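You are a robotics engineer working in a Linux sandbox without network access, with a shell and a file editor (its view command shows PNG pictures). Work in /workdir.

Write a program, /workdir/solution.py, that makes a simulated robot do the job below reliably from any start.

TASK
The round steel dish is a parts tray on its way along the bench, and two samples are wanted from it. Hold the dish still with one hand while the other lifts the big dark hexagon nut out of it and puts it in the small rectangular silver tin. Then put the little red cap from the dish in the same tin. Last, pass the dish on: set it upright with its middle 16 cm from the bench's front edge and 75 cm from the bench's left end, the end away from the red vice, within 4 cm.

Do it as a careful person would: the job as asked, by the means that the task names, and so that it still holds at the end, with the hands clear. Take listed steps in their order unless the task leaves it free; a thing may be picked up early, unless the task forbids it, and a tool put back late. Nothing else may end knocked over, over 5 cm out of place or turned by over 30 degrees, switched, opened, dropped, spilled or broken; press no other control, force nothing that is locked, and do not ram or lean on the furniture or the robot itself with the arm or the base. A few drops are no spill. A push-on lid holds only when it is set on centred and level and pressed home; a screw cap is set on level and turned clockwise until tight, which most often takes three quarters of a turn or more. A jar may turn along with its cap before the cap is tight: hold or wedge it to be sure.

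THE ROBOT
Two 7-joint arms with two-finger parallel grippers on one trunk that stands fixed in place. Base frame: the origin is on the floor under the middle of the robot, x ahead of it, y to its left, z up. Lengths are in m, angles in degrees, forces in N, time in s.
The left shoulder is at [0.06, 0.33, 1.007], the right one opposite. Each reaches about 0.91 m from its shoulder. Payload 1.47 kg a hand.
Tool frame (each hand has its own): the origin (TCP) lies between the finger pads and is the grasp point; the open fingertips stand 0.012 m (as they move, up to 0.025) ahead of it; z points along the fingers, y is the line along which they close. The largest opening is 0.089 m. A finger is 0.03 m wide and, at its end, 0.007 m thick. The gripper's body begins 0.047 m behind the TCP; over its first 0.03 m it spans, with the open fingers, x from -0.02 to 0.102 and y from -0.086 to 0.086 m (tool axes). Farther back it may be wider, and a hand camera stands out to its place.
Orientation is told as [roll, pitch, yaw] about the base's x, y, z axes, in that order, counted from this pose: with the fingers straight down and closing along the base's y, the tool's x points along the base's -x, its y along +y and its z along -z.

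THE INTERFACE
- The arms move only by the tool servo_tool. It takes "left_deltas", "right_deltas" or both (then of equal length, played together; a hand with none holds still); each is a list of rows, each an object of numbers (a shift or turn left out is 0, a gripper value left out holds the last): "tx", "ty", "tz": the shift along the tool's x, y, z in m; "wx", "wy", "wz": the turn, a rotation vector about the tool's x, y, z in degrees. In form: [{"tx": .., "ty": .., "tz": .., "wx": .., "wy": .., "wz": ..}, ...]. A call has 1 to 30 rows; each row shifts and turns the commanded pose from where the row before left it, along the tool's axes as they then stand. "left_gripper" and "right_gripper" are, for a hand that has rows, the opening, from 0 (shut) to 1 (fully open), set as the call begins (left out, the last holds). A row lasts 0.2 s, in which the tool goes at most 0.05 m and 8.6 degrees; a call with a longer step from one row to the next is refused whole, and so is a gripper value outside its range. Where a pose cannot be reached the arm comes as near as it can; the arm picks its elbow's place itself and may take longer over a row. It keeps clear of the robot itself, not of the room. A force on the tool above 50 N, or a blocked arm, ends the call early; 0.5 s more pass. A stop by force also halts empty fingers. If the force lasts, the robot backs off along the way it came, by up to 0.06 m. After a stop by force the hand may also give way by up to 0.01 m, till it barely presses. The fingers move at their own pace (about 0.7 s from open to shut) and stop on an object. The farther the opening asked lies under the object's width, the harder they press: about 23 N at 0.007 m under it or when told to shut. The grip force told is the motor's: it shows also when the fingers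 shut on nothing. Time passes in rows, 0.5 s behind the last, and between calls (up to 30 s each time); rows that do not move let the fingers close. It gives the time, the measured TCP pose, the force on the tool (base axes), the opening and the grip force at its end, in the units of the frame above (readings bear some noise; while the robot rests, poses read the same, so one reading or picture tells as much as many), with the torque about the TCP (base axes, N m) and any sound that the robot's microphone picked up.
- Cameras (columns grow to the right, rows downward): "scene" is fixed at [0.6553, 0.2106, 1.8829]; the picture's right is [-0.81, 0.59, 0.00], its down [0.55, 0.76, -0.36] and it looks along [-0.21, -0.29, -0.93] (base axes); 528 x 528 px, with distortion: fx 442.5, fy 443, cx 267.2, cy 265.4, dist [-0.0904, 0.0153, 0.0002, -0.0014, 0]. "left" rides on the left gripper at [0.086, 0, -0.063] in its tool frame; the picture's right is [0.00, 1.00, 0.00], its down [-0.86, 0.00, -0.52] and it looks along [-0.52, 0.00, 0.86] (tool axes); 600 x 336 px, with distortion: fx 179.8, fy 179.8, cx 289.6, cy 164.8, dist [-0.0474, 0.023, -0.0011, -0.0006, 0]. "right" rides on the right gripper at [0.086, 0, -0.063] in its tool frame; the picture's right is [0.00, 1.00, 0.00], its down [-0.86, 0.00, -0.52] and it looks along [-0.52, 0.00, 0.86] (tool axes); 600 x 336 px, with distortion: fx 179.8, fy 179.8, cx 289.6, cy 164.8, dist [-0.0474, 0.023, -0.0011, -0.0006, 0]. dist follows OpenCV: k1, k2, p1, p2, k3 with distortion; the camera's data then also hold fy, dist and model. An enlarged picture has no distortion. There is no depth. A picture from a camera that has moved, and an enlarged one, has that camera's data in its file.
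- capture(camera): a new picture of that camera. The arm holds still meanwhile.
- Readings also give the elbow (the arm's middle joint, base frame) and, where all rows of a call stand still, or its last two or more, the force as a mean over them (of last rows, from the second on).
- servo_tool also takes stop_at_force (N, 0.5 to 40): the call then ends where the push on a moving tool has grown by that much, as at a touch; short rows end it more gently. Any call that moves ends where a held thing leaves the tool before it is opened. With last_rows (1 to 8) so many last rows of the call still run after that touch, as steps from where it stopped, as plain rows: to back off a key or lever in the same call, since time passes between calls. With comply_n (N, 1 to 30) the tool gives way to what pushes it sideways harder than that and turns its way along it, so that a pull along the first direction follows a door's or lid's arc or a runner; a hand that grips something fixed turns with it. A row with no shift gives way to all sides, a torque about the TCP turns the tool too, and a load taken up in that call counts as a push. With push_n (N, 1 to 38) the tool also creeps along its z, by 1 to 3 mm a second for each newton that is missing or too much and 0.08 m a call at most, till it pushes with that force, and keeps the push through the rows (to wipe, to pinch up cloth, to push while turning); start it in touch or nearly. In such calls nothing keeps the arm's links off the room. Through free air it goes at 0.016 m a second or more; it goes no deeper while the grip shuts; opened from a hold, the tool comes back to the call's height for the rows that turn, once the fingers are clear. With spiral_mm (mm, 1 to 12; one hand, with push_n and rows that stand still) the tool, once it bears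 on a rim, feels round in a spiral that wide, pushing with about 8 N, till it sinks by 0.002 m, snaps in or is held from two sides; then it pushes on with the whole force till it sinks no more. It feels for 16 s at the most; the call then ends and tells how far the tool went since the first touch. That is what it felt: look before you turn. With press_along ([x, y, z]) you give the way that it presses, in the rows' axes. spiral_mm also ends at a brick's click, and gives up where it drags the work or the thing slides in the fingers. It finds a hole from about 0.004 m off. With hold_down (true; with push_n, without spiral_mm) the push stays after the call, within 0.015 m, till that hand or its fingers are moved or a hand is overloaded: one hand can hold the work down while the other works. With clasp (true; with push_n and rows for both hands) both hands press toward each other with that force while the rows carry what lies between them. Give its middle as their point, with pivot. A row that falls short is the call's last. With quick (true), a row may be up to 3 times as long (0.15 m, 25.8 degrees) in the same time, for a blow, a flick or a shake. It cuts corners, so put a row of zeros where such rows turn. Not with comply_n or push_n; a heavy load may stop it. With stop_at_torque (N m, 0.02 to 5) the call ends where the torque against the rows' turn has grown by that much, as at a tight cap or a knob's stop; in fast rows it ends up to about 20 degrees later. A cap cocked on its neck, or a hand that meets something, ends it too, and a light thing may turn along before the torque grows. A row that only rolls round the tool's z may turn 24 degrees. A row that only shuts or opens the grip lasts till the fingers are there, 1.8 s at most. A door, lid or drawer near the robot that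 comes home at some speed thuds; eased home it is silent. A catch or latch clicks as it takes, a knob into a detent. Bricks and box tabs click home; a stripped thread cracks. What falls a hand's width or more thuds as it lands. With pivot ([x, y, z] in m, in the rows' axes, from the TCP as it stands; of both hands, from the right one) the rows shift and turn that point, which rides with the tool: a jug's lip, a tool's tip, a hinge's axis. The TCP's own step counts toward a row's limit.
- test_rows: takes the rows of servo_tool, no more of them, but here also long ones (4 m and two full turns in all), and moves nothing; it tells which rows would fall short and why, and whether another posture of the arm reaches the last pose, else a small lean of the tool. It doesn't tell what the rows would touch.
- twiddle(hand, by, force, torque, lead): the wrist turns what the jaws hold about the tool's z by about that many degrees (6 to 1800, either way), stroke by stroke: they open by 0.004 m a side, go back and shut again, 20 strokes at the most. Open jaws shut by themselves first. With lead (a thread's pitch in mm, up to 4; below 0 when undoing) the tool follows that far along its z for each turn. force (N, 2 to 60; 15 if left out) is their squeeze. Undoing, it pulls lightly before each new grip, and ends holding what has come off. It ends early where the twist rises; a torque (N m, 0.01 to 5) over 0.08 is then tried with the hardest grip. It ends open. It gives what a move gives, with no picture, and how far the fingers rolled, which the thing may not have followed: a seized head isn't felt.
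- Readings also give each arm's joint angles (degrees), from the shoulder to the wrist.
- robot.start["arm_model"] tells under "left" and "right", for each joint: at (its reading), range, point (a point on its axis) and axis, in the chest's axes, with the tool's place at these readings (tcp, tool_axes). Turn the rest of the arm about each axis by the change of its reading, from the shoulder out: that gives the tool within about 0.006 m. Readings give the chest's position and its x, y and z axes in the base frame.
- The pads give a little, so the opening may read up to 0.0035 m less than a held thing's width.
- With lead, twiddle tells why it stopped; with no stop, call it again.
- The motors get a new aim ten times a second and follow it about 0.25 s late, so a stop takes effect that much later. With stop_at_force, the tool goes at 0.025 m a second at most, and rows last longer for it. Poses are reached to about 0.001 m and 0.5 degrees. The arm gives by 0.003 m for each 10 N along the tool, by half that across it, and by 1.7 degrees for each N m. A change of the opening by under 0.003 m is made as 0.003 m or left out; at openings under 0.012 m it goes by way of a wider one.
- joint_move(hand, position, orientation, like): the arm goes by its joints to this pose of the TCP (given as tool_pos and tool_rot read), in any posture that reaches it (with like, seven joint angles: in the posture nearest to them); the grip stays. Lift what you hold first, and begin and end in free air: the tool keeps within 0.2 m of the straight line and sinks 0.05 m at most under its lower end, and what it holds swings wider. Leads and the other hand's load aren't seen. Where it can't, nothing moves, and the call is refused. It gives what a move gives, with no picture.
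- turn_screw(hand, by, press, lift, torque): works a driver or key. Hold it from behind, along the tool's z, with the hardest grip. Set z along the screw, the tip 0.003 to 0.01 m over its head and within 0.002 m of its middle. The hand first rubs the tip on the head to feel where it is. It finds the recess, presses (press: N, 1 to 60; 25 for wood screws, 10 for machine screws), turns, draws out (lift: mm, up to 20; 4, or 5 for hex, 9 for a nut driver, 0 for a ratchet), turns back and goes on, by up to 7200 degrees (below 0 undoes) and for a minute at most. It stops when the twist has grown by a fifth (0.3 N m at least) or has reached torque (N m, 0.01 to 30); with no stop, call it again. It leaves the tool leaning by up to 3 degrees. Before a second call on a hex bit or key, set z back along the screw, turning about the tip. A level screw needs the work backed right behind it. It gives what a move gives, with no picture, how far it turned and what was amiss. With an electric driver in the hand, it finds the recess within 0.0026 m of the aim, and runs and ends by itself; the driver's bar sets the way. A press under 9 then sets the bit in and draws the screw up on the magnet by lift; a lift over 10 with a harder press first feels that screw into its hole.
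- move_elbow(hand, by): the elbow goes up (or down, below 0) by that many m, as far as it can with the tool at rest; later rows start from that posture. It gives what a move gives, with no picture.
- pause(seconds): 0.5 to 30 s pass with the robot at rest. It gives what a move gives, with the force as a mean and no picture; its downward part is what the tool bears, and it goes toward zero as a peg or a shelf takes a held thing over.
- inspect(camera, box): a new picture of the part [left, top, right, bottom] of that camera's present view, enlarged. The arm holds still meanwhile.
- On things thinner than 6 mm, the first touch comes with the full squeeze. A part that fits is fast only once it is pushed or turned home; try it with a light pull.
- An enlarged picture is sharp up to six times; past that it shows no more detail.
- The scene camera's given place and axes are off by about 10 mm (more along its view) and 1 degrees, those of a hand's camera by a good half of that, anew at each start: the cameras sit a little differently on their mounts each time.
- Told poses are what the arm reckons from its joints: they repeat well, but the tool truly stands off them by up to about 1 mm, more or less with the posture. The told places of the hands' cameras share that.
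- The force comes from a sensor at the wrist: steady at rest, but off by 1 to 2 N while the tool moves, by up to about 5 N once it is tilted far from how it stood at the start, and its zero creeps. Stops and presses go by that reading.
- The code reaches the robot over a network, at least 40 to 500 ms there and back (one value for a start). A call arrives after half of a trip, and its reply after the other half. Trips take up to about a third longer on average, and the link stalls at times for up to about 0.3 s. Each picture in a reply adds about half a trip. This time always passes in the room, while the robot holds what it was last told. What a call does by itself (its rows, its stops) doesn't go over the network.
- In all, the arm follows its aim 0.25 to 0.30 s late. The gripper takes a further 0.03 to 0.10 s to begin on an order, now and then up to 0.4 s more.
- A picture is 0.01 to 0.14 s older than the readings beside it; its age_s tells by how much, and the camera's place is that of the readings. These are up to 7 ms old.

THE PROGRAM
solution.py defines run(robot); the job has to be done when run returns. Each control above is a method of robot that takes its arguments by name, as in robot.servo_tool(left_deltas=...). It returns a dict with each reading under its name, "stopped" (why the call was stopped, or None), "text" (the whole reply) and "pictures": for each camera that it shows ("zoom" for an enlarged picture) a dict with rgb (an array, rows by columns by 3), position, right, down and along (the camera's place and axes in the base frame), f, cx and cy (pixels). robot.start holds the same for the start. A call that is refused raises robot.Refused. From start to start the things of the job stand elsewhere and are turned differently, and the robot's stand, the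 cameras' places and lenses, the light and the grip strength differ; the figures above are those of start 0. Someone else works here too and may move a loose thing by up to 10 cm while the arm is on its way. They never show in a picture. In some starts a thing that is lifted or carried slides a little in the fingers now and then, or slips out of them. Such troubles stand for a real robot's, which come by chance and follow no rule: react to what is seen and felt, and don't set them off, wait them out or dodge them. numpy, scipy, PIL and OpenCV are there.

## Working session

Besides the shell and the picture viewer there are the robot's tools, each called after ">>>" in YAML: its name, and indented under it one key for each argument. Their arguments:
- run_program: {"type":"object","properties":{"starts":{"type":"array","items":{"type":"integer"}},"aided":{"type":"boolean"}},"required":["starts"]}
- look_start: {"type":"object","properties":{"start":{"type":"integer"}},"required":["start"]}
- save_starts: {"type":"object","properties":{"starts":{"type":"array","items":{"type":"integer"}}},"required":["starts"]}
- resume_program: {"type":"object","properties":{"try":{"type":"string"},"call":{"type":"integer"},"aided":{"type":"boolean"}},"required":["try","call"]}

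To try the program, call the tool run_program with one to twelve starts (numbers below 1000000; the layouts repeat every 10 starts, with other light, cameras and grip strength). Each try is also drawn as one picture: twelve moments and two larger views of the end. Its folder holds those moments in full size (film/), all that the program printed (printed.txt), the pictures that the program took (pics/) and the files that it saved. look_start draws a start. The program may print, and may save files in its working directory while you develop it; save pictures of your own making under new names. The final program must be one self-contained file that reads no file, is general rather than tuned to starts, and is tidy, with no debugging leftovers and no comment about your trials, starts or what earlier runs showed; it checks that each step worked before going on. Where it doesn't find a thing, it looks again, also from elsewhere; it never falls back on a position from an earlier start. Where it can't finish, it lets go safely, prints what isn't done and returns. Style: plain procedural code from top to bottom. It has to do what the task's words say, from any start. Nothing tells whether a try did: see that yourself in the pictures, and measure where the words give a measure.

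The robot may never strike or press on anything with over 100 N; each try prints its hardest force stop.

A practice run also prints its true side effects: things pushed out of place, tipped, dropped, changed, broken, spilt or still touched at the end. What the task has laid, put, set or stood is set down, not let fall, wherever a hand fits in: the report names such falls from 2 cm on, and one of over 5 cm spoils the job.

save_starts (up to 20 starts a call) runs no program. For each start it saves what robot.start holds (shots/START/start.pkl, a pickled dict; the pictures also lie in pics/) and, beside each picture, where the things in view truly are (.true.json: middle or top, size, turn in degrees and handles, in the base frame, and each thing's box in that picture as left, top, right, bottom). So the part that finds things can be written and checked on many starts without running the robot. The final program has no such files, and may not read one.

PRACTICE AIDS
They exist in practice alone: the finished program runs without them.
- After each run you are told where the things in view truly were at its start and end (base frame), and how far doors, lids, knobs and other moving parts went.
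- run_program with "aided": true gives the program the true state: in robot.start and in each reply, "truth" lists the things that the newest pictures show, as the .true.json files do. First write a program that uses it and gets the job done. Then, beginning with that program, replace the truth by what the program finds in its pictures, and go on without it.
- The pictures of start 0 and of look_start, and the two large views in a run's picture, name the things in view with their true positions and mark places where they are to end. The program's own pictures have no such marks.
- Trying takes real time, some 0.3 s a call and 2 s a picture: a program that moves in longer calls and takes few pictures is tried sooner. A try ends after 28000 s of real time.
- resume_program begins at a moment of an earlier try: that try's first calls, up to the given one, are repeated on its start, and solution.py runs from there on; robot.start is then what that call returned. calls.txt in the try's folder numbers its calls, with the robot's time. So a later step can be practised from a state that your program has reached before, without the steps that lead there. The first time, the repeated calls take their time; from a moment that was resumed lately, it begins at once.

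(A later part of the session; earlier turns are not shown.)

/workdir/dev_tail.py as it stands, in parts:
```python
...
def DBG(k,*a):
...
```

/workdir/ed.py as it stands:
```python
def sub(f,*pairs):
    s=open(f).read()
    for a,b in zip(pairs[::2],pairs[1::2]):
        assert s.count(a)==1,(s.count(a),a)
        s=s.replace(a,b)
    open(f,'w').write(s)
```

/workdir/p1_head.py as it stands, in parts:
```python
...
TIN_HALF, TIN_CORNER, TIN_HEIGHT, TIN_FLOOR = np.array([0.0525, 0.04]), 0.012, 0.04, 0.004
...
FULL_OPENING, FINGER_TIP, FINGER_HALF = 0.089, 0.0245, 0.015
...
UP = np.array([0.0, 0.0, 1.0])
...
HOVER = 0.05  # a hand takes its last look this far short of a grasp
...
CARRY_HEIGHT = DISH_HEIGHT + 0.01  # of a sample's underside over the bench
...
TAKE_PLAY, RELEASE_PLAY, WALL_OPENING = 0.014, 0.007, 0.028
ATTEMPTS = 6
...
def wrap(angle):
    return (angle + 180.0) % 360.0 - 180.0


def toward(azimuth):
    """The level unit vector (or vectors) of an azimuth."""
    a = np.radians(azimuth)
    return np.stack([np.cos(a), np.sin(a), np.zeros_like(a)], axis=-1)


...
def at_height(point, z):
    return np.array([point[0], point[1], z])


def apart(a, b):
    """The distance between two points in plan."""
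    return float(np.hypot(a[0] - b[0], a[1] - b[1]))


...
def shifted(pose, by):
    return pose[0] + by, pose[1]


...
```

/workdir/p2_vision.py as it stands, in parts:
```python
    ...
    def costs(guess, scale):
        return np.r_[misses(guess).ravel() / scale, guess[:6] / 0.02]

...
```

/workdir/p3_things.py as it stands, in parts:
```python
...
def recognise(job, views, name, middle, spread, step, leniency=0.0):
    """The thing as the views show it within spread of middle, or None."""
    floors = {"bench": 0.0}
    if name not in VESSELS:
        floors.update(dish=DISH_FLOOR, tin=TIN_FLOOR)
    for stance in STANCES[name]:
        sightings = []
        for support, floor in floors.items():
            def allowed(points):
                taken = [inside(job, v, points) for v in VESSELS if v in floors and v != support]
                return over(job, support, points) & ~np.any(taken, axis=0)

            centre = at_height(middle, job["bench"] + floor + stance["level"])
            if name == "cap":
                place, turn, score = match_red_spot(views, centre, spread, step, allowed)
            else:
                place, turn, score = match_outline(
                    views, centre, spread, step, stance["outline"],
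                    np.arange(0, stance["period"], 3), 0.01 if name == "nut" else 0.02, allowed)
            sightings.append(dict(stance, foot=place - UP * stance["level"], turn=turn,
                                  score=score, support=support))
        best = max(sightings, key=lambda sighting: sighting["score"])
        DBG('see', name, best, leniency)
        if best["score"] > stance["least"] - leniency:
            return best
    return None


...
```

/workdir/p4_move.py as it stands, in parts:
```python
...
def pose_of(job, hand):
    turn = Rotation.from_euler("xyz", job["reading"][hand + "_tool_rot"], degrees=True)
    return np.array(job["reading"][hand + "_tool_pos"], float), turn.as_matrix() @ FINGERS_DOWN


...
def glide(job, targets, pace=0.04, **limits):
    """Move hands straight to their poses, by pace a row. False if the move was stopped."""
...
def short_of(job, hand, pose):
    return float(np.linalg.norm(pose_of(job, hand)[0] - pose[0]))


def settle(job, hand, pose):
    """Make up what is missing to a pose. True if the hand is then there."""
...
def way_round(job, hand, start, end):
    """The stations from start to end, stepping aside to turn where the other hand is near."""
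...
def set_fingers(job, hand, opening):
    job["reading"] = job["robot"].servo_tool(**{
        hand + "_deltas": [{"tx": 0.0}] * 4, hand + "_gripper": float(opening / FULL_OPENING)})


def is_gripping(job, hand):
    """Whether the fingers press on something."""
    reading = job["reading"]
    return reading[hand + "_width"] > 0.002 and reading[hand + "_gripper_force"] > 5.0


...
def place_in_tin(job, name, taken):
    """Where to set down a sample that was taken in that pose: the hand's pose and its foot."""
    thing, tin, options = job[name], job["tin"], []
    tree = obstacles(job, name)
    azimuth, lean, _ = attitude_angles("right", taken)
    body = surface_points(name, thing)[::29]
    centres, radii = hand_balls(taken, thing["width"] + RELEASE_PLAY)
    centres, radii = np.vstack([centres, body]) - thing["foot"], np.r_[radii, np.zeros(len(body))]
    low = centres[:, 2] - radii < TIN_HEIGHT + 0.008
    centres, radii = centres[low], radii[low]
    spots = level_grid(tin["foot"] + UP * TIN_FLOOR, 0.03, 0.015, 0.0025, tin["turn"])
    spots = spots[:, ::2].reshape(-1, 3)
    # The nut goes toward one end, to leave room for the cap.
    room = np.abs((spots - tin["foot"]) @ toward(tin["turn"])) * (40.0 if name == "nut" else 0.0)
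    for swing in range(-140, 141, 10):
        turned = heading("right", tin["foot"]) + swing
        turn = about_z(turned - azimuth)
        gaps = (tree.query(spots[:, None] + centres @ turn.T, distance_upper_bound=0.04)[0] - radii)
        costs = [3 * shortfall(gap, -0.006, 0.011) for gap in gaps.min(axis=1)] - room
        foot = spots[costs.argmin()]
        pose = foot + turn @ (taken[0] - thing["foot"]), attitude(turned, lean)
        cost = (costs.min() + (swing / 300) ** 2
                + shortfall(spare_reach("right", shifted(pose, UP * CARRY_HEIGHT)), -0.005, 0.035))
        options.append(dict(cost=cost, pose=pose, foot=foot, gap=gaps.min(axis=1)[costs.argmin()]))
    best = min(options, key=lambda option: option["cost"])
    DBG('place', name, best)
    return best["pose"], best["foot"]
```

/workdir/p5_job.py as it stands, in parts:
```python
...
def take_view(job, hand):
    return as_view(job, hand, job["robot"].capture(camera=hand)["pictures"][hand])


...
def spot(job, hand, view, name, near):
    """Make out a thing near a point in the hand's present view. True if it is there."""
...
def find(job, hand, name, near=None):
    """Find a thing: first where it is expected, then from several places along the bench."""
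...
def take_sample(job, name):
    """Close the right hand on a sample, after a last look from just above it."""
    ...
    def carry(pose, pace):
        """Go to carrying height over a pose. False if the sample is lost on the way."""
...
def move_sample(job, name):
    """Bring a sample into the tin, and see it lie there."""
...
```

```bash
cd /workdir && cat p5_job.py dev_tail.py build.sh
```

```text
# ---------------------------------------------------------------- looking

def as_view(job, hand, picture):
    view = dict(picture, mount=job["mounts"][hand])
    view["mask"] = unhidden(view, [balls_of(job, h) for h in HANDS])
    return view


def take_view(job, hand):
    return as_view(job, hand, job["robot"].capture(camera=hand)["pictures"][hand])


def enlarge(job, hand, view, point, radius):
    """A sharper view of the surroundings of a point, if the view has them."""
    u, v = project(view, point + circle(radius)[0])
    rows, columns = view["mask"].shape
    box = [int(np.clip(value, 0, size)) for value, size in
           ((u.min(), columns), (v.min(), rows), (u.max(), columns), (v.max(), rows))]
    if min(box[2] - box[0], box[3] - box[1]) < 20:
        return view
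    return as_view(job, hand, job["robot"].inspect(camera=hand, box=box)["pictures"]["zoom"])


def look_at(job, hand, point, distance=0.2, swing=0.0):
    """Bring a hand's camera over a point, turned by about swing, and take a view."""
    target, options = at_height(point, job["bench"] + DISH_HEIGHT), []
    blocker, opening = balls_of(job, other(hand)), job["reading"][hand + "_width"]
    ahead = heading(hand, target)
    for turn, lean, nearer in itertools.product(range(-90, 91, 30), (15, 25, 35, 45),
                                                np.arange(0.0, 0.5, 0.04)):
        pose = sight_pose(target - toward(ahead) * nearer, distance, ahead + turn, lean)
        cost = (shortfall(spare_reach(hand, pose), 0.01, 0.05)
                + shortfall(hands_gap(hand_balls(pose, opening), blocker), 0.02, 0.05)
                + ((turn - swing) / 120) ** 2 + ((lean - 25) / 50) ** 2 + nearer * 5)
        options.append(dict(cost=cost, pose=pose))
    for option in cheapest_first(options)[:1]:
        travel(job, hand, option["pose"])
    return take_view(job, hand)


def note(job, name, thing):
    """Keep where a thing is now; what lay in a vessel has moved along with it."""
    if name in job:
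        shift = thing["foot"] - job[name]["foot"]
        for sample in SAMPLES:
            if sample in job and job[sample]["support"] == name:
                job[sample] = dict(job[sample], foot=job[sample]["foot"] + shift)
    job[name] = thing


def spot(job, hand, view, name, near):
    """Make out a thing near a point in the hand's present view. True if it is there."""
    if name == "nut":
        thing = None
        for roughly in (False, True):
            if roughly:
                guess = recognise(job, [view], name, near, (0.13, 0.13), 0.001, leniency=0.15)
                if guess is None:
                    break
                near = guess["foot"]
            close = enlarge(job, hand, view, near + UP * NUT_HEIGHT, 0.055)
            thing = recognise(job, [close], name, near, (0.04, 0.04), 0.0005)
            if thing:
                break
    else:
        thing = recognise(job, [view], name, near, (0.13, 0.13), 0.001)
    if thing:
        note(job, name, thing)
    return thing is not None


def find(job, hand, name, near=None):
    """Find a thing: first where it is expected, then from several places along the bench."""
    def look_closely(point, swing):
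        view = look_at(job, hand, point, swing=swing)
        for vessel in VESSELS:
            if name in SAMPLES and apart(job[vessel]["foot"], point) < 0.15:
                spot(job, hand, view, vessel, job[vessel]["foot"])
        return spot(job, hand, view, name, point)

    if near is not None and any(look_closely(near, swing) for swing in (0.0, 60.0)):
        return
    along = toward(job["inward"] + 90.0)
    stations = [job["edge"] + toward(job["inward"]) * 0.13
                + along * (y * SIDE[hand] - job["edge"] @ along) for y in (-0.12, 0.1, 0.32, 0.55)]
    first = pose_of(job, hand)[0] if near is None else near
    stations.sort(key=lambda station: apart(station, first))
    for swing, station in itertools.product((0.0, -60.0), stations):
        view = look_at(job, hand, station, 0.24, swing)
        guess = recognise(job, [view], name, station, (0.22, 0.25), 0.001, leniency=0.1)
        if guess and look_closely(guess["foot"], swing):
            return
    raise RuntimeError(f"the {name} is nowhere to be seen")


# ---------------------------------------------------------------- the steps

def calibrate(job):
    """Find the bench's height and the hand cameras' true mounts. Gives the overviews taken."""
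    views = {hand: [] for hand in HANDS}

    def take_both(poses):
        if not glide(job, poses):
            raise RuntimeError("a hand was stopped on its way over the bench")
        for hand in HANDS:
            views[hand].append(take_view(job, hand))

    for hand in HANDS:
        set_fingers(job, hand, WALL_OPENING)
    for y in (0.24, 0.34):
        take_both({h: (np.array([0.54, y * SIDE[h], 1.17]), attitude(0.0, 31.0)) for h in HANDS})
    overviews = views["left"] + views["right"]
    job["bench"] = bench_height(list(views.values()))
    border = bench_border(overviews, np.array([0.55, 0.0, job["bench"]]), 0.0, 15.0, 0.3, 0.6)
    if border is None:
        raise RuntimeError("the bench's front edge is not to be seen")
    job["edge"], job["inward"] = border

    patches = {h: job["edge"] + about_z(job["inward"]) @ [0.13, 0.31 * SIDE[h], 0] for h in HANDS}
    for azimuth, lean in ((110.0, 15.0), (20.0, 8.0), (-10.0, 50.0), (-110.0, 15.0)):
        take_both({h: sight_pose(patches[h], 0.25, azimuth * SIDE[h], lean) for h in HANDS})
    heights = []
    for hand in HANDS:
        height = job["bench"]
        for play in (24, 8):
            mount, height, agreeing = fit_mount(views[hand], at_height(patches[hand], height), play)
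            job["mounts"][hand][:] = mount
        DBG('mount', hand, mount, height, agreeing)
        if agreeing < 60:
            raise RuntimeError(f"the {hand} camera's views of the bench don't agree")
        heights.append(height)
    job["bench"] = float(np.mean(heights))
    return overviews


def measure_goal(job, overviews):
    """Measure the bench's front edge and left end, and from them the dish's new place."""
    for y, azimuth in ((0.68, 70.0), (0.74, 95.0), (0.5, 50.0)):
        place = np.array([job["edge"][0] + 0.04, y, job["bench"] + 0.2])
        travel(job, "left", (place, attitude(azimuth, 45.0)))
        view = take_view(job, "left")
        middle = at_height(job["edge"] + toward(job["inward"] + 90.0) * 0.2, job["bench"])
        front = bench_border(overviews + [view], middle, job["inward"], 2.0, 0.08, 0.6)
        if front is None:
            continue
        edge, inward = front
        along = toward(inward + 90.0)
        strip = edge + toward(inward) * 0.06 + along * (y + 0.22 - edge @ along)
        end = bench_border([view], strip, inward - 90.0, 0.0, 0.3, 0.045)
        if end is not None:
            corner = edge + along * ((end[0] - edge) @ along)
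            job.update(edge=edge, inward=inward,
                       goal=corner + toward(inward) * FROM_FRONT_EDGE - along * FROM_LEFT_END)
            DBG('goal', job['goal'])
            return
    raise RuntimeError("the bench's left end is not to be seen")


def survey(job):
    overviews = calibrate(job)
    measure_goal(job, overviews)
    park(job, "left")
    middle = np.array([job["edge"][0] + 0.19, 0.0, 0.0])
    for name in ("tin", "dish"):
        guess = recognise(job, overviews, name, middle, (0.2, 0.75), 0.002, leniency=0.1)
        find(job, "right", name, guess and guess["foot"])
    for name in SAMPLES:
        find(job, "right", name, job["dish"]["foot"])


def take_dish(job, grasp):
    """Close the left hand on the dish's wall. False if the dish isn't there any more."""
    if grasp is None:
        raise RuntimeError("the hands can't get at the dish")
    expected = job["dish"]["foot"]
    hover = shifted(grasp["pose"], grasp["back"] * HOVER)
    if hands_gap(hand_balls(hover, WALL_OPENING), balls_of(job, "right")) < 0.1:
        travel(job, "right", shifted(pose_of(job, "right"), np.array([-0.04, -0.14, 0.0])))
    if not (travel(job, "left", hover) and spot(job, "left", take_view(job, "left"), "dish", expected)
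            and apart(job["dish"]["foot"], expected) < 0.008):
        return False
    note(job, "dish", dict(job["dish"], foot=expected))
    glide(job, {"left": grasp["pose"]}, pace=0.006, stop_at_force=5.0)
    job["hold"] = grasp
    if short_of(job, "left", grasp["pose"]) < 0.005:
        set_fingers(job, "left", 0.0)
        if is_gripping(job, "left") and job["reading"]["left_width"] < 0.012:
            return True
    release_dish(job)
    return False


def release_dish(job):
    """Let go of the dish, if the left hand is at it, and draw back along its wall."""
    grasp = job.pop("hold", None)
    if grasp:
        set_fingers(job, "left", WALL_OPENING)
        glide(job, {"left": shifted(pose_of(job, "left"), grasp["back"] * HOVER)}, pace=0.012)


def hold_dish_still(job):
    """Have the left hand hold the dish so that the right hand can get at the nut."""
    for _ in range(ATTEMPTS):
        if is_gripping(job, "left"):
            return
        if "hold" not in job and take_dish(job, holding_grasp(job)):
            return
        release_dish(job)
        park(job, "left")
        for name in ("dish",) + SAMPLES:
            find(job, "right", name, job[name]["foot"])
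    raise RuntimeError("the left hand got no hold on the dish")


def take_sample(job, name):
    """Close the right hand on a sample, after a last look from just above it."""
    for _ in range(ATTEMPTS):
        grasps = beside(sample_grasps(job, name), balls_of(job, "left"))
        if not grasps:
            if "hold" not in job:
                raise RuntimeError(f"the right hand can't get at the {name}")
            release_dish(job)  # to take hold anew, where it leaves room
            park(job, "left")
            return False
        grasp, expected = grasps[0], job[name]
        DBG('grasp', job, name, grasp)
        if not travel(job, "right", shifted(grasp["pose"], UP * HOVER)):
            return False
        set_fingers(job, "right", expected["width"] + TAKE_PLAY)
        if not spot(job, "right", take_view(job, "right"), name, expected["foot"]):
            return False
        thing, period = job[name], expected["period"]
        turned = wrap((thing["turn"] - expected["turn"]) * 360 / period) * period / 360
        shift = thing["foot"] - expected["foot"]
        if np.linalg.norm(shift) < 0.004 and abs(turned) < 7 and thing["period"] == period:
            break
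    else:
        return False
    pose = shifted(grasp["pose"], shift)
    if grasp["opening"] < job["reading"]["right_width"] - 0.003:
        set_fingers(job, "right", grasp["opening"])
    glide(job, {"right": shifted(pose, UP * 0.035)}, pace=0.01)
    if not glide(job, {"right": pose}, pace=0.005, stop_at_force=4.0):
        glide(job, {"right": shifted(pose_of(job, "right"), UP * 0.0015)})
    if short_of(job, "right", pose) < 0.006:
        set_fingers(job, "right", 0.0)
        if is_gripping(job, "right") and abs(job["reading"]["right_width"] - thing["width"]) < 0.0055:
            return True
        set_fingers(job, "right", grasp["opening"])
    glide(job, {"right": shifted(pose, UP * HOVER)}, pace=0.012)
    return False


def release_sample(job):
    """Open the right hand a little and draw it straight up."""
    set_fingers(job, "right", job["reading"]["right_width"] + RELEASE_PLAY)
    glide(job, {"right": shifted(pose_of(job, "right"), UP * HOVER)}, pace=0.012)


def carry_to_tin(job, name):
    """Lift the gripped sample out and set it down in the tin. Gives where to look for it then."""
    taken, foot = pose_of(job, "right"), job[name]["foot"]
    in_hand = taken[1].T @ (foot - taken[0])
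    carry_z = taken[0][2] - foot[2] + job["bench"] + CARRY_HEIGHT

    def carry(pose, pace):
        """Go to carrying height over a pose. False if the sample is lost on the way."""
        pose = at_height(pose[0], carry_z), pose[1]
        for station in way_round(job, "right", pose_of(job, "right"), pose):
            if not glide(job, {"right": station}, pace):
                job["reading"] = job["robot"].pause(seconds=0.5)
            if not is_gripping(job, "right"):
                return False
        return True

    def under_hand():
        place, axes = pose_of(job, "right")
        return at_height(place + axes @ in_hand, job["bench"] + TIN_FLOOR)

    if not carry(taken, 0.008):
        return under_hand()
    for _ in range(ATTEMPTS):
        tin = job["tin"]
        pose, _ = place_in_tin(job, name, taken)
        if not carry(pose, 0.025):
            return under_hand()
        if not spot(job, "right", take_view(job, "right"), "tin", tin["foot"]):
            find(job, "right", "tin", tin["foot"])
            continue
        shift = job["tin"]["foot"] - tin["foot"]
        if np.linalg.norm(shift) > 0.005 or abs(wrap(2 * (job["tin"]["turn"] - tin["turn"]))) > 9:
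            continue
        pose = shifted(pose, shift / 2)
        settle(job, "right", (at_height(pose[0], carry_z), pose[1]))
        glide(job, {"right": pose}, pace=0.005, stop_at_force=3.5)
        point = under_hand()
        if not is_gripping(job, "right"):
            return point
        if short_of(job, "right", pose) < 0.013:
            release_sample(job)
            return point
        if not carry(pose_of(job, "right"), 0.008):
            return point
    raise RuntimeError(f"the {name} doesn't go down into the tin")


def move_sample(job, name):
    """Bring a sample into the tin, and see it lie there."""
    for _ in range(ATTEMPTS):
        if job[name]["support"] == "tin":
            return
        if name == "nut":
            hold_dish_still(job)
        near = carry_to_tin(job, name) if take_sample(job, name) else job[name]["foot"]
        find(job, "right", name, near)
    if job[name]["support"] != "tin":
        raise RuntimeError(f"the {name} keeps getting away")


def lower_dish(job):
    """Set the held dish down, at the height at which it was taken."""
    place, axes = pose_of(job, "left")
    down = at_height(place, job["hold"]["pose"][0][2] - 0.0005)
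    glide(job, {"left": (down, axes)}, pace=0.003, stop_at_force=6.0)


def pass_dish_on(job):
    """Carry the dish low over the bench to its new place, and see it stand there."""
    for _ in range(ATTEMPTS):
        find(job, "left", "dish", job["dish"]["foot"])
        if apart(job["dish"]["foot"], job["goal"]) < 0.015:
            return
        if take_dish(job, next(iter(wall_grasps(job, job["goal"])), None)):
            lifted = shifted(pose_of(job, "left"), UP * DISH_LIFT)
            there = shifted(lifted, job["goal"] - job["dish"]["foot"])
            if glide(job, {"left": lifted}, pace=0.004):
                glide(job, {"left": there}, pace=0.015)
            if is_gripping(job, "left"):
                lower_dish(job)
            moved = at_height(pose_of(job, "left")[0] - lifted[0], 0.0)
            note(job, "dish", dict(job["dish"], foot=job["dish"]["foot"] + moved))
            release_dish(job)
    raise RuntimeError("the dish doesn't come to stand at its place")


def let_go(job):
    """Set down what the hands still hold, open them and take them clear."""
    if is_gripping(job, "right"):
        place, axes = pose_of(job, "right")
        glide(job, {"right": (at_height(place, job["bench"] + FINGER_TIP), axes)},
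              pace=0.005, stop_at_force=3.5)
        release_sample(job)
    if "hold" in job and is_gripping(job, "left"):
        lower_dish(job)
    release_dish(job)
    if "bench" in job:
        for hand in ("right", "left"):
            park(job, hand)


def run(robot):
    job = dict(robot=robot, reading=robot.start, mounts={hand: np.zeros(6) for hand in HANDS})
    to_do = ["the nut into the tin", "the cap into the tin", "the dish to its new place"]
    try:
        survey(job)
        move_sample(job, "nut")
        to_do.pop(0)
        release_dish(job)
        park(job, "left")
        move_sample(job, "cap")
        to_do.pop(0)
        park(job, "right")
        pass_dish_on(job)
        print("Done: the nut and the cap are in the tin, and the dish is passed on.")
    except (RuntimeError, robot.Refused) as trouble:
        print(f"Not done: {', '.join(to_do)} ({trouble}).")
    let_go(job)


import pickle, time
_P=[];_TR={};_N={'dish':'steel parts dish','nut':'head nut','cap':'dust cap','tin':'small rocker cover'}
_LOG=open('log.txt','w')
def _p(*a):print(*a,file=_LOG,flush=True)
def _f(v,n=3):return ' '.join(f'{x:.{n}f}' for x in v)
def DBG(k,*a):
    if k=='see':
        n,b,l=a;t=_TR.get(_N[n])
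        _p('  see',n,'#%d'%(len(_P)-1),_f(b['foot']),b['turn'],b['period'],b['support'],'%.2f'%b['score'],'ok' if b['score']>b['least']-l else 'NO','err '+_f((b['foot']-t['centre'])[:2]*1000,0)+' tilt %s'%t['tilt'] if t else '')
    elif k=='glide':
        job,T=a;r=job['reading']
        for h,p in T.items():
            e=short_of(job,h,p)
            _p('!' if e>0.004 or r['stopped'] else ' ','glide',h,_f(p[0]),_f(attitude_angles(h,p),0),'e %.1f'%(e*1000),'w',r[h+'_width'],'F',_f(r[h+'_wrist_force'],1),(r['stopped'] or '')[:75],'t',r['time'],*[str(k)+':'+str(v) for k,v in r.items() if not k.startswith(('left_','right_','chest','tru','pic','text','time','stopped')) and 'allow' not in k])
    elif k=='mount':_p('mount',a[0],_f(a[1][:3]*1000,1),_f(np.degrees(a[1][3:]),2),'%.4f'%a[2],a[3])
    elif k=='border':_p('border %.2f'%a[0][0],a[0][1:])
    elif k=='grasp':_p('grasp',a[1],_f(attitude_angles('right',a[2]['pose']),0),'cost %.2f gap %.3f'%(a[2]['cost'],hands_gap(a[2]['swept'],balls_of(a[0],'left'))),'left',a[0]['reading']['left_width'],a[0]['reading']['left_wrist_force'])
    elif k=='place':_p('place',a[0],_f(attitude_angles('right',a[1]['pose']),0),'cost %.2f'%a[1]['cost'])
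    else:_p(k,*a)
_as_view=as_view
def as_view(job,hand,picture):
    v=_as_view(job,hand,picture);_P.append(dict(v,cam=hand,tag='',TR=dict(_TR),job={k:x for k,x in job.items() if k not in('robot','reading')}));return v
class _Spy:
    def __init__(s,r):s._r=r
    def __getattr__(s,k):
        f=getattr(s._r,k)
        if k in('start','Refused'):return f
        def g(**a):
            r=f(**a)
            for t in r.get('truth',[]):_TR[t['name']]=t
            return r
        return g
_run=run
def run(robot):
    t=time.process_time()
    try:_run(_Spy(robot))
    finally:
        pickle.dump(_P,open('pics.pkl','wb'));_p('cpu',time.process_time()-t,'pics',len(_P))
cd /workdir
if [ "$1" = final ]; then cat p1_head.py p2_vision.py p3_things.py p4_move.py p5_job.py | grep -v 'DBG(' > solution.py
else cat p1_head.py p2_vision.py p3_things.py p4_move.py p5_job.py $2 dev_tail.py > solution.py; fi
python3 -m py_compile solution.py; wc -l solution.py
```

```bash
cd /workdir && tail -12 runs/007_start0/calls.txt | cut -c1-300; ls runs/007_start0; cat runs/007_start3/log.txt | cut -c1-220
```

```text
73 144.8 s capture
74 146.7 s servo_tool
75 148.8 s servo_tool
76 149.2 s capture
77 154.1 s servo_tool
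78 156.0 s servo_tool
79 158.1 s servo_tool
80 159.4 s servo_tool
81 161.3 s servo_tool
82 163.3 s servo_tool
83 165.2 s servo_tool
84 168.3 s servo_tool
calls.txt
film
film.png
log.txt
pics
pics.pkl
printed.txt
solution.py
  glide left 0.540 0.240 1.170 -0 31 0 e 1.1 w 0.0281 F -0.2 -0.7 0.2  t 11.1
  glide right 0.540 -0.240 1.170 0 31 0 e 0.7 w 0.0275 F -1.2 0.1 -0.9  t 11.1
  glide left 0.540 0.340 1.170 -0 31 0 e 0.5 w 0.0281 F -0.2 0.1 0.0  t 14.2
  glide right 0.540 -0.340 1.170 0 31 0 e 0.9 w 0.0275 F -0.6 0.3 -0.9  t 14.2
border 0.66 (array([0.478, 0.   , 0.924]), 0.0)
  glide left 0.626 0.260 1.091 110 15 0 e 0.6 w 0.0281 F 0.0 -0.2 0.3  t 23.1
  glide right 0.626 -0.260 1.091 -110 15 0 e 1.6 w 0.0275 F 0.2 -0.2 -0.6  t 23.1
  glide left 0.577 0.299 1.096 20 8 0 e 0.5 w 0.0281 F 0.0 -0.3 -0.2  t 28.2
  glide right 0.577 -0.299 1.096 -20 8 0 e 0.9 w 0.0275 F 0.1 -0.3 -0.5  t 28.2
  glide left 0.471 0.334 1.030 -10 50 0 e 1.1 w 0.0281 F 0.0 0.0 0.1  t 32.8
  glide right 0.471 -0.334 1.030 10 50 0 e 1.0 w 0.0275 F -1.0 0.3 -0.8  t 32.8
  glide left 0.626 0.360 1.091 -110 15 0 e 0.4 w 0.0281 F -0.8 -0.3 -0.1  t 38.6
  glide right 0.626 -0.360 1.091 110 15 0 e 2.0 w 0.0275 F 1.1 -0.8 0.5  t 38.6
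mount left 0.6 3.7 -1.6 -0.34 0.58 -0.22 0.9295 1310
mount right 0.4 5.0 -12.8 -0.02 -0.35 -0.38 0.9285 1248
  glide left 0.518 0.680 1.129 70 45 0 e 2.1 w 0.0281 F 0.0 -0.1 0.2  t 49.0
  glide left 0.518 0.680 1.129 70 45 0 e 0.8 w 0.0281 F -0.2 0.0 0.5  t 50.5
border 0.76 (array([0.472     , 0.2       , 0.92900824]), 0.0)
border 0.82 (array([0.532     , 0.936     , 0.92900824]), -90.0)
goal [0.632      0.186      0.92900824]
  glide left 0.420 0.300 1.129 0 20 0 e 2.0 w 0.0281 F -0.3 0.2 0.6  t 55.1
  glide left 0.420 0.300 1.129 0 20 0 e 0.5 w 0.0281 F 0.1 -0.3 0.2  t 56.5
  see tin #12 0.674 -0.384 0.929 72.0 180 bench 0.85 ok err -3 4 tilt 0
  glide right 0.599 -0.377 1.076 -5 25 0 e 0.7 w 0.0275 F -0.7 0.0 -0.6  t 61.8
  see tin #13 0.676 -0.389 0.929 72.0 180 bench 0.92 ok err -1 -1 tilt 0
  see dish #13 0.630 -0.052 0.929 0.0 1 bench 0.72 ok err 0 -2 tilt 0
  glide right 0.562 -0.085 1.076 26 25 0 e 1.7 w 0.0275 F -0.8 -0.6 -0.3  t 66.2
  see dish #14 0.629 -0.052 0.929 0.0 1 bench 0.87 ok err -1 -2 tilt 0
  see dish #15 0.629 -0.052 0.929 0.0 1 bench 0.86 ok err -1 -2 tilt 0
  see nut #16 0.637 -0.063 0.943 0.0 60 dish 0.82 ok err -1 -1 tilt 0
  see dish #17 0.629 -0.052 0.929 0.0 1 bench 0.88 ok err -1 -2 tilt 0
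  see cap #17 0.604 -0.030 0.943 0.0 15 dish 1.00 ok err -1 -0 tilt 0
  glide right 0.521 -0.224 1.077 26 25 -0 e 0.7 w 0.0275 F -0.4 -0.1 0.0  t 71.8
  glide left 0.544 -0.018 1.029 -110 15 -20 e 1.7 w 0.0281 F -0.2 0.1 0.3  t 76.5
  glide left 0.544 -0.018 1.023 -110 15 -20 e 0.8 w 0.0281 F -0.1 0.3 0.5  t 77.9
  see dish #18 0.631 -0.051 0.929 0.0 1 bench 0.76 ok err 1 -1 tilt 0
  glide left 0.560 -0.023 0.976 -110 15 -20 e 0.4 w 0.0281 F -0.2 0.0 0.0  t 81.9
grasp nut 90 15 0 cost 0.20 gap 0.021 left 0.0059 [1.3, 1.2, 1.0]
  glide right 0.637 -0.066 1.029 90 15 0 e 1.3 w 0.0275 F 0.3 -0.6 0.6  t 87.6
  glide right 0.637 -0.066 1.023 90 15 0 e 0.6 w 0.0275 F 0.3 -0.6 0.3  t 89.1
  see nut #20 0.636 -0.067 0.943 57.0 60 dish 0.83 ok err -0 -2 tilt 0
  glide right 0.636 -0.070 1.008 90 15 0 e 0.4 w 0.0436 F 0.3 -0.7 0.6  t 94.4
  glide right 0.636 -0.070 0.973 90 15 0 e 0.6 w 0.0436 F 0.5 -0.6 0.5  t 97.2
  glide right 0.636 -0.070 1.012 90 15 -0 e 0.9 w 0.0301 F 0.7 -0.7 -0.3  t 101.4
place nut 5 15 0 cost -0.29
  glide right 0.676 -0.380 1.012 5 15 0 e 1.1 w 0.0301 F -0.2 -0.5 -1.2  t 107.2
  see tin #21 0.677 -0.390 0.929 72.0 180 bench 0.92 ok err 0 -2 tilt 0
! glide right 0.676 -0.381 0.964 5 15 0 e 2.5 w 0.0301 F -0.3 -0.3 0.2 stopped in row 11 (right hand): the force on the tool changed by as much as t 111.9
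  glide right 0.677 -0.380 1.016 4 15 0 e 0.2 w 0.0376 F -0.3 -0.2 -0.2  t 116.1
  glide right 0.677 -0.380 1.029 4 15 0 e 0.9 w 0.0376 F -0.3 -0.4 -0.8  t 117.5
  glide right 0.605 -0.374 1.076 -5 25 0 e 0.6 w 0.0376 F -0.7 0.1 -0.9  t 119.3
  see tin #22 0.676 -0.389 0.929 72.0 180 bench 0.91 ok err -1 -1 tilt 0
  see nut #23 0.680 -0.381 0.933 33.0 60 tin 0.83 ok err -2 -1 tilt 0
  glide left 0.544 -0.018 1.023 -110 15 -20 e 0.4 w 0.0281 F 0.1 -0.3 -0.1  t 125.4
  glide left 0.420 0.300 1.129 0 20 0 e 0.5 w 0.0281 F -0.2 -0.4 0.4  t 130.0
grasp cap -30 5 0 cost 0.04 gap 0.260 left 0.0281 [-0.2, -0.4, 0.4]
  glide right 0.603 -0.029 1.029 -30 5 0 e 1.3 w 0.0376 F -0.2 -0.6 -0.4  t 133.9
  glide right 0.603 -0.029 1.021 -30 5 0 e 1.1 w 0.0376 F -0.3 -0.5 0.1  t 135.3
  see cap #24 0.602 -0.032 0.943 0.0 15 dish 0.99 ok err -2 -0 tilt 0
  glide right 0.601 -0.031 1.006 -30 5 0 e 0.8 w 0.0284 F 0.2 -0.3 0.0  t 139.7
  glide right 0.601 -0.031 0.971 -30 5 0 e 1.1 w 0.0284 F 0.0 -0.1 0.1  t 142.4
  glide right 0.601 -0.032 1.009 -30 5 0 e 0.9 w 0.0148 F 0.4 -0.4 -0.2  t 146.7
place cap 75 5 0 cost 0.37
  glide right 0.669 -0.414 1.009 75 5 0 e 1.4 w 0.0148 F -0.1 -0.7 0.4  t 152.1
  see tin #25 0.677 -0.390 0.929 72.0 180 bench 0.89 ok err 0 -2 tilt 0
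  glide right 0.669 -0.415 0.961 75 5 0 e 1.0 w 0.0148 F 0.0 -0.3 0.5  t 156.4
  glide right 0.669 -0.414 1.011 75 5 -0 e 0.5 w 0.0216 F 0.4 -0.5 0.5  t 160.6
  glide right 0.669 -0.414 1.029 75 5 -0 e 0.5 w 0.0216 F 0.3 -0.3 0.6  t 162.1
  glide right 0.594 -0.402 1.076 -8 25 0 e 0.1 w 0.0216 F -0.6 -0.3 -0.7  t 166.0
  see tin #26 0.676 -0.388 0.929 72.0 180 bench 0.90 ok err -1 0 tilt 0
  see cap #26 0.669 -0.413 0.933 0.0 15 tin 0.87 ok err -1 -1 tilt 0
  glide right 0.420 -0.300 1.129 -0 20 0 e 1.3 w 0.0216 F -0.6 -0.5 -0.7  t 169.6
  glide left 0.566 -0.010 1.076 -34 25 -0 e 1.1 w 0.0281 F 0.1 -0.7 0.7  t 172.7
  see dish #27 0.629 -0.053 0.929 0.0 1 bench 0.86 ok err 1 -0 tilt 0
  glide left 0.629 0.037 1.029 0 0 20 e 1.1 w 0.0281 F 0.0 -0.5 0.2  t 176.8
  glide left 0.629 0.037 1.020 0 0 20 e 0.4 w 0.0281 F -0.2 -0.7 0.6  t 178.2
  see dish #28 0.627 -0.053 0.929 0.0 1 bench 0.66 ok err -1 -0 tilt 0
  glide left 0.629 0.020 0.973 0 0 20 e 0.4 w 0.0281 F -0.5 -0.9 0.4  t 182.2
  glide left 0.629 0.020 0.985 -0 0 20 e 0.7 w 0.0059 F -0.3 -0.8 -2.8  t 186.6
  glide left 0.632 0.259 0.985 -0 0 20 e 0.5 w 0.0059 F -0.4 -1.0 -2.5  t 191.0
  glide left 0.632 0.259 0.973 0 0 20 e 0.4 w 0.0059 F 0.3 -0.7 -1.7  t 193.2
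  glide left 0.632 0.276 1.020 -0 0 20 e 0.7 w 0.0281 F -0.3 -0.8 0.3  t 197.5
  glide left 0.633 0.276 1.029 -0 0 20 e 0.5 w 0.0281 F -0.5 -0.8 0.2  t 198.9
  glide left 0.559 0.204 1.076 -14 25 0 e 1.0 w 0.0281 F -0.2 -0.1 0.5  t 201.8
  see dish #29 0.632 0.186 0.929 0.0 1 bench 0.86 ok err 0 -1 tilt 0
  glide left 0.420 0.300 1.129 0 20 0 e 1.1 w 0.0281 F -0.5 -0.8 0.5  t 204.8
cpu 15.036188448 pics 30
```

View /workdir/runs/007_start0/film.png

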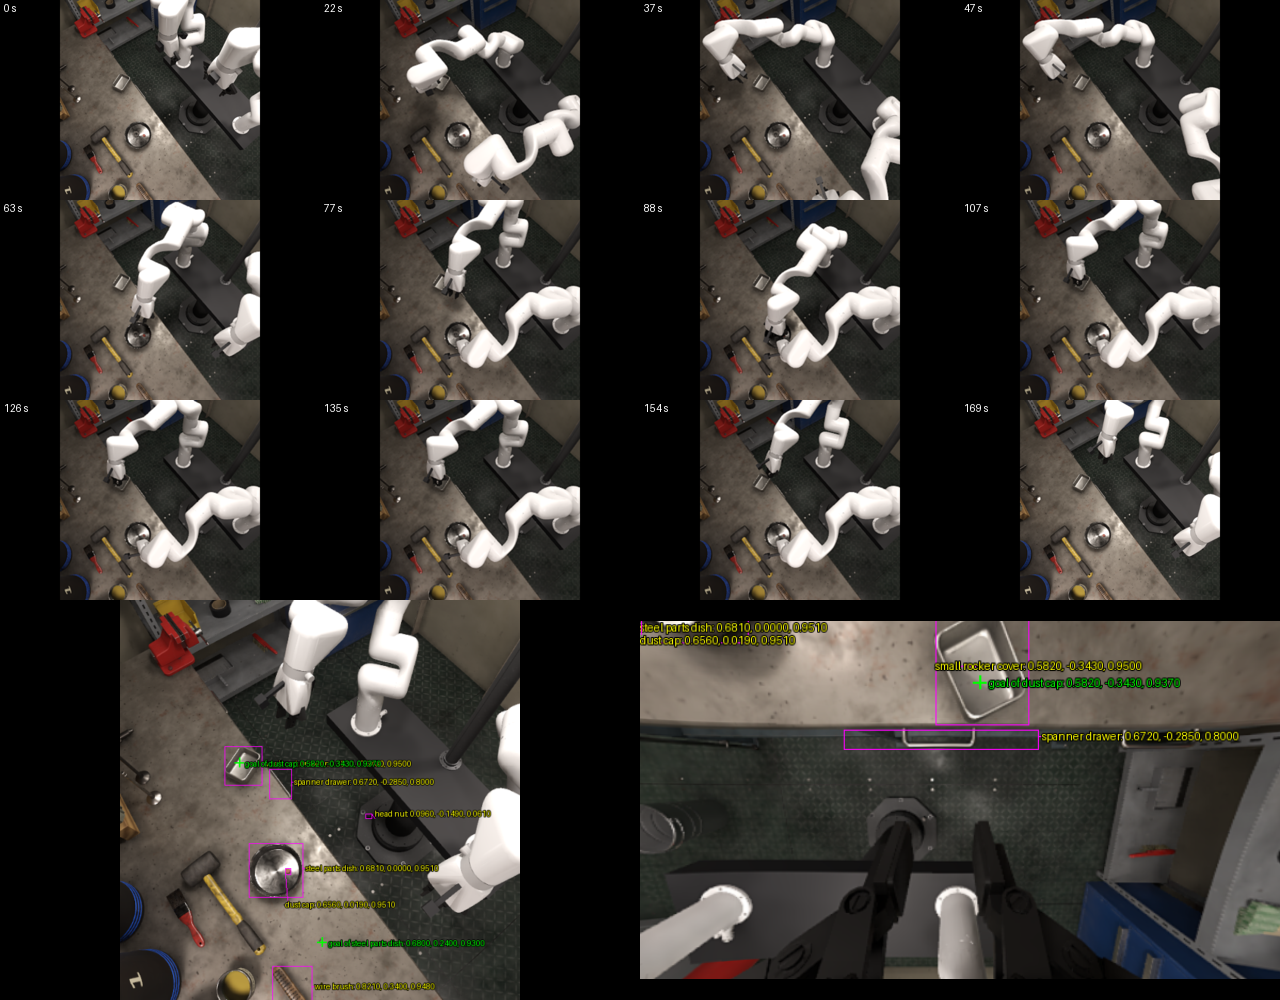

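```bash
cd /workdir && cat mp.py t_common.py ed.py; python3 mp.py 007_start0 2 1 21 22 18 19
```

```text
import sys,pickle,cv2,glob
from montage import montage
P=pickle.load(open(glob.glob('runs/'+sys.argv[1]+'*')[0]+'/pics.pkl','rb'))
ims=[]
for i,p in enumerate(P):
    if len(sys.argv)>4 and str(i) not in sys.argv[4:] and p['tag'] not in sys.argv[4:]:continue
    im=p['rgb'][...,::-1].copy()
    if im.shape[0]>340: im=cv2.resize(im,None,fx=336/im.shape[0],fy=336/im.shape[0],interpolation=cv2.INTER_AREA)
    cv2.putText(im,f"{i} {p['cam']} {p['tag']}",(3,20),0,0.7,(0,255,255),2);ims.append(im)
montage(ims,'my/a.png',int(sys.argv[2]),float(sys.argv[3]))
import pickle,glob,sys,time
LAST={}
def DBG(k,*a):LAST[k]=a
for f in 'p1_head.py p2_vision.py p3_things.py p4_move.py p5_job.py'.split():exec(compile(open(f).read(),f,'exec'))
np.set_printoptions(suppress=True,precision=3,linewidth=200)
from montage import montage
def sub(f,*pairs):
    s=open(f).read()
    for a,b in zip(pairs[::2],pairs[1::2]):
        assert s.count(a)==1,(s.count(a),a)
        s=s.replace(a,b)
    open(f,'w').write(s)
```

View /workdir/my/a.png

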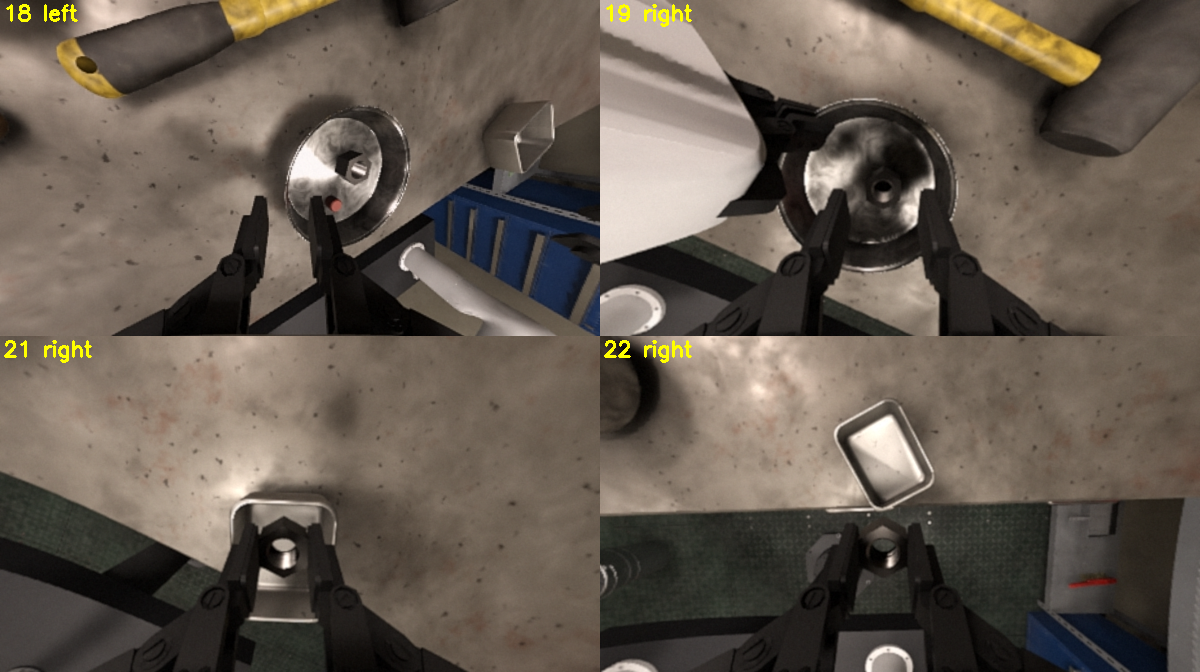

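```bash
cd /workdir && cat > e1.py <<'EOF'
from ed import sub
sub('p3_things.py',
'''        DBG('see', name, best, leniency)
        if best["score"] > stance["least"] - leniency:
            return best
''','''        # A best fit just where the thing was last seen is telling even if it is half hidden.
        confirms = name in job and apart(best["foot"], job[name]["foot"]) < 0.005
        DBG('see', name, best, max(leniency, 0.2 * confirms))
        if best["score"] > stance["least"] - max(leniency, 0.2 * confirms):
            return best
''')
sub('p4_move.py',
''', foot=foot, gap=gaps.min(axis=1)[costs.argmin()]))''','''))''',
'''    """Where to set down a sample that was taken in that pose: the hand's pose and its foot."""''',
'''    """The hand's pose for setting down, in the tin, a sample that it took in that pose."""''',
'''    return best["pose"], best["foot"]''','''    return best["pose"]''')
s=open('p5_job.py').read()
a=s.index('def release_sample(job):');b=s.index('def move_sample(job, name):')
s=s[:a]+'''def carry(job, pose, pace=0.025):
    """Take the gripped sample to just over rim height above a pose. False if it is lost."""
    pose = at_height(pose[0], job["carry_z"]), pose[1]
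    for station in way_round(job, "right", pose_of(job, "right"), pose):
        if not glide(job, {"right": station}, pace):
            job["reading"] = job["robot"].pause(seconds=0.5)
        if not is_gripping(job, "right"):
            return False
    settle(job, "right", pose)
    return is_gripping(job, "right")


def release_sample(job):
    """Open the right hand a little and draw it straight up."""
    set_fingers(job, "right", job["reading"]["right_width"] + RELEASE_PLAY)
    glide(job, {"right": shifted(pose_of(job, "right"), UP * HOVER)}, pace=0.012)


def carry_to_tin(job, name):
    """Lift the gripped sample out and set it down in the tin, unless it is lost on the way."""
    taken, sideways = job["taken"], itertools.cycle((0.1, -0.1))
    for _ in range(ATTEMPTS):
        tin = job["tin"]
        pose = place_in_tin(job, name, taken)
        if not (carry(job, pose_of(job, "right"), pace=0.008) and carry(job, pose)):
            return
        if not spot(job, "right", take_view(job, "right"), "tin", tin["foot"]):
            if not carry(job, shifted(pose, toward(job["inward"] + 90.0) * next(sideways))):
                return
            spot(job, "right", take_view(job, "right"), "tin", tin["foot"])
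            continue
        shift = job["tin"]["foot"] - tin["foot"]
        if np.linalg.norm(shift) > 0.005 or abs(wrap(2 * (job["tin"]["turn"] - tin["turn"]))) > 9:
            continue
        glide(job, {"right": pose}, pace=0.005, stop_at_force=3.5)
        if not is_gripping(job, "right"):
            return
        if short_of(job, "right", pose) < 0.013:
            release_sample(job)
            return
    raise RuntimeError(f"the {name} doesn't go down into the tin")


'''+s[b:]
open('p5_job.py','w').write(s)
sub('p5_job.py',
'''        near = carry_to_tin(job, name) if take_sample(job, name) else job[name]["foot"]
        find(job, "right", name, near)
''','''        near = job[name]["foot"]
        if take_sample(job, name):
            carry_to_tin(job, name)
            place, axes = pose_of(job, "right")
            near = at_height(place + axes[:, 2] * FINGER_TIP, job["bench"] + TIN_FLOOR)
            del job[name]
        find(job, "right", name, near)
''',
'''0.0055:
            return True
''','''0.0055:
            job["taken"] = pose_of(job, "right")
            job["carry_z"] = job["taken"][0][2] - thing["foot"][2] + job["bench"] + CARRY_HEIGHT
            return True
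''',
'''    """Set down what the hands still hold, open them and take them clear."""
    if is_gripping(job, "right"):
        place, axes = pose_of(job, "right")
        glide(job, {"right": (at_height(place, job["bench"] + FINGER_TIP), axes)},
              pace=0.005, stop_at_force=3.5)
        release_sample(job)
''','''    """Set down what the hands still hold, a sample where it came from, and take them clear."""
    if "taken" in job and is_gripping(job, "right"):
        if carry(job, pose_of(job, "right"), pace=0.008) and carry(job, job["taken"]):
            glide(job, {"right": job["taken"]}, pace=0.005, stop_at_force=3.5)
            release_sample(job)
''')
EOF
python3 e1.py && bash build.sh
```

```text
1094 solution.py
```

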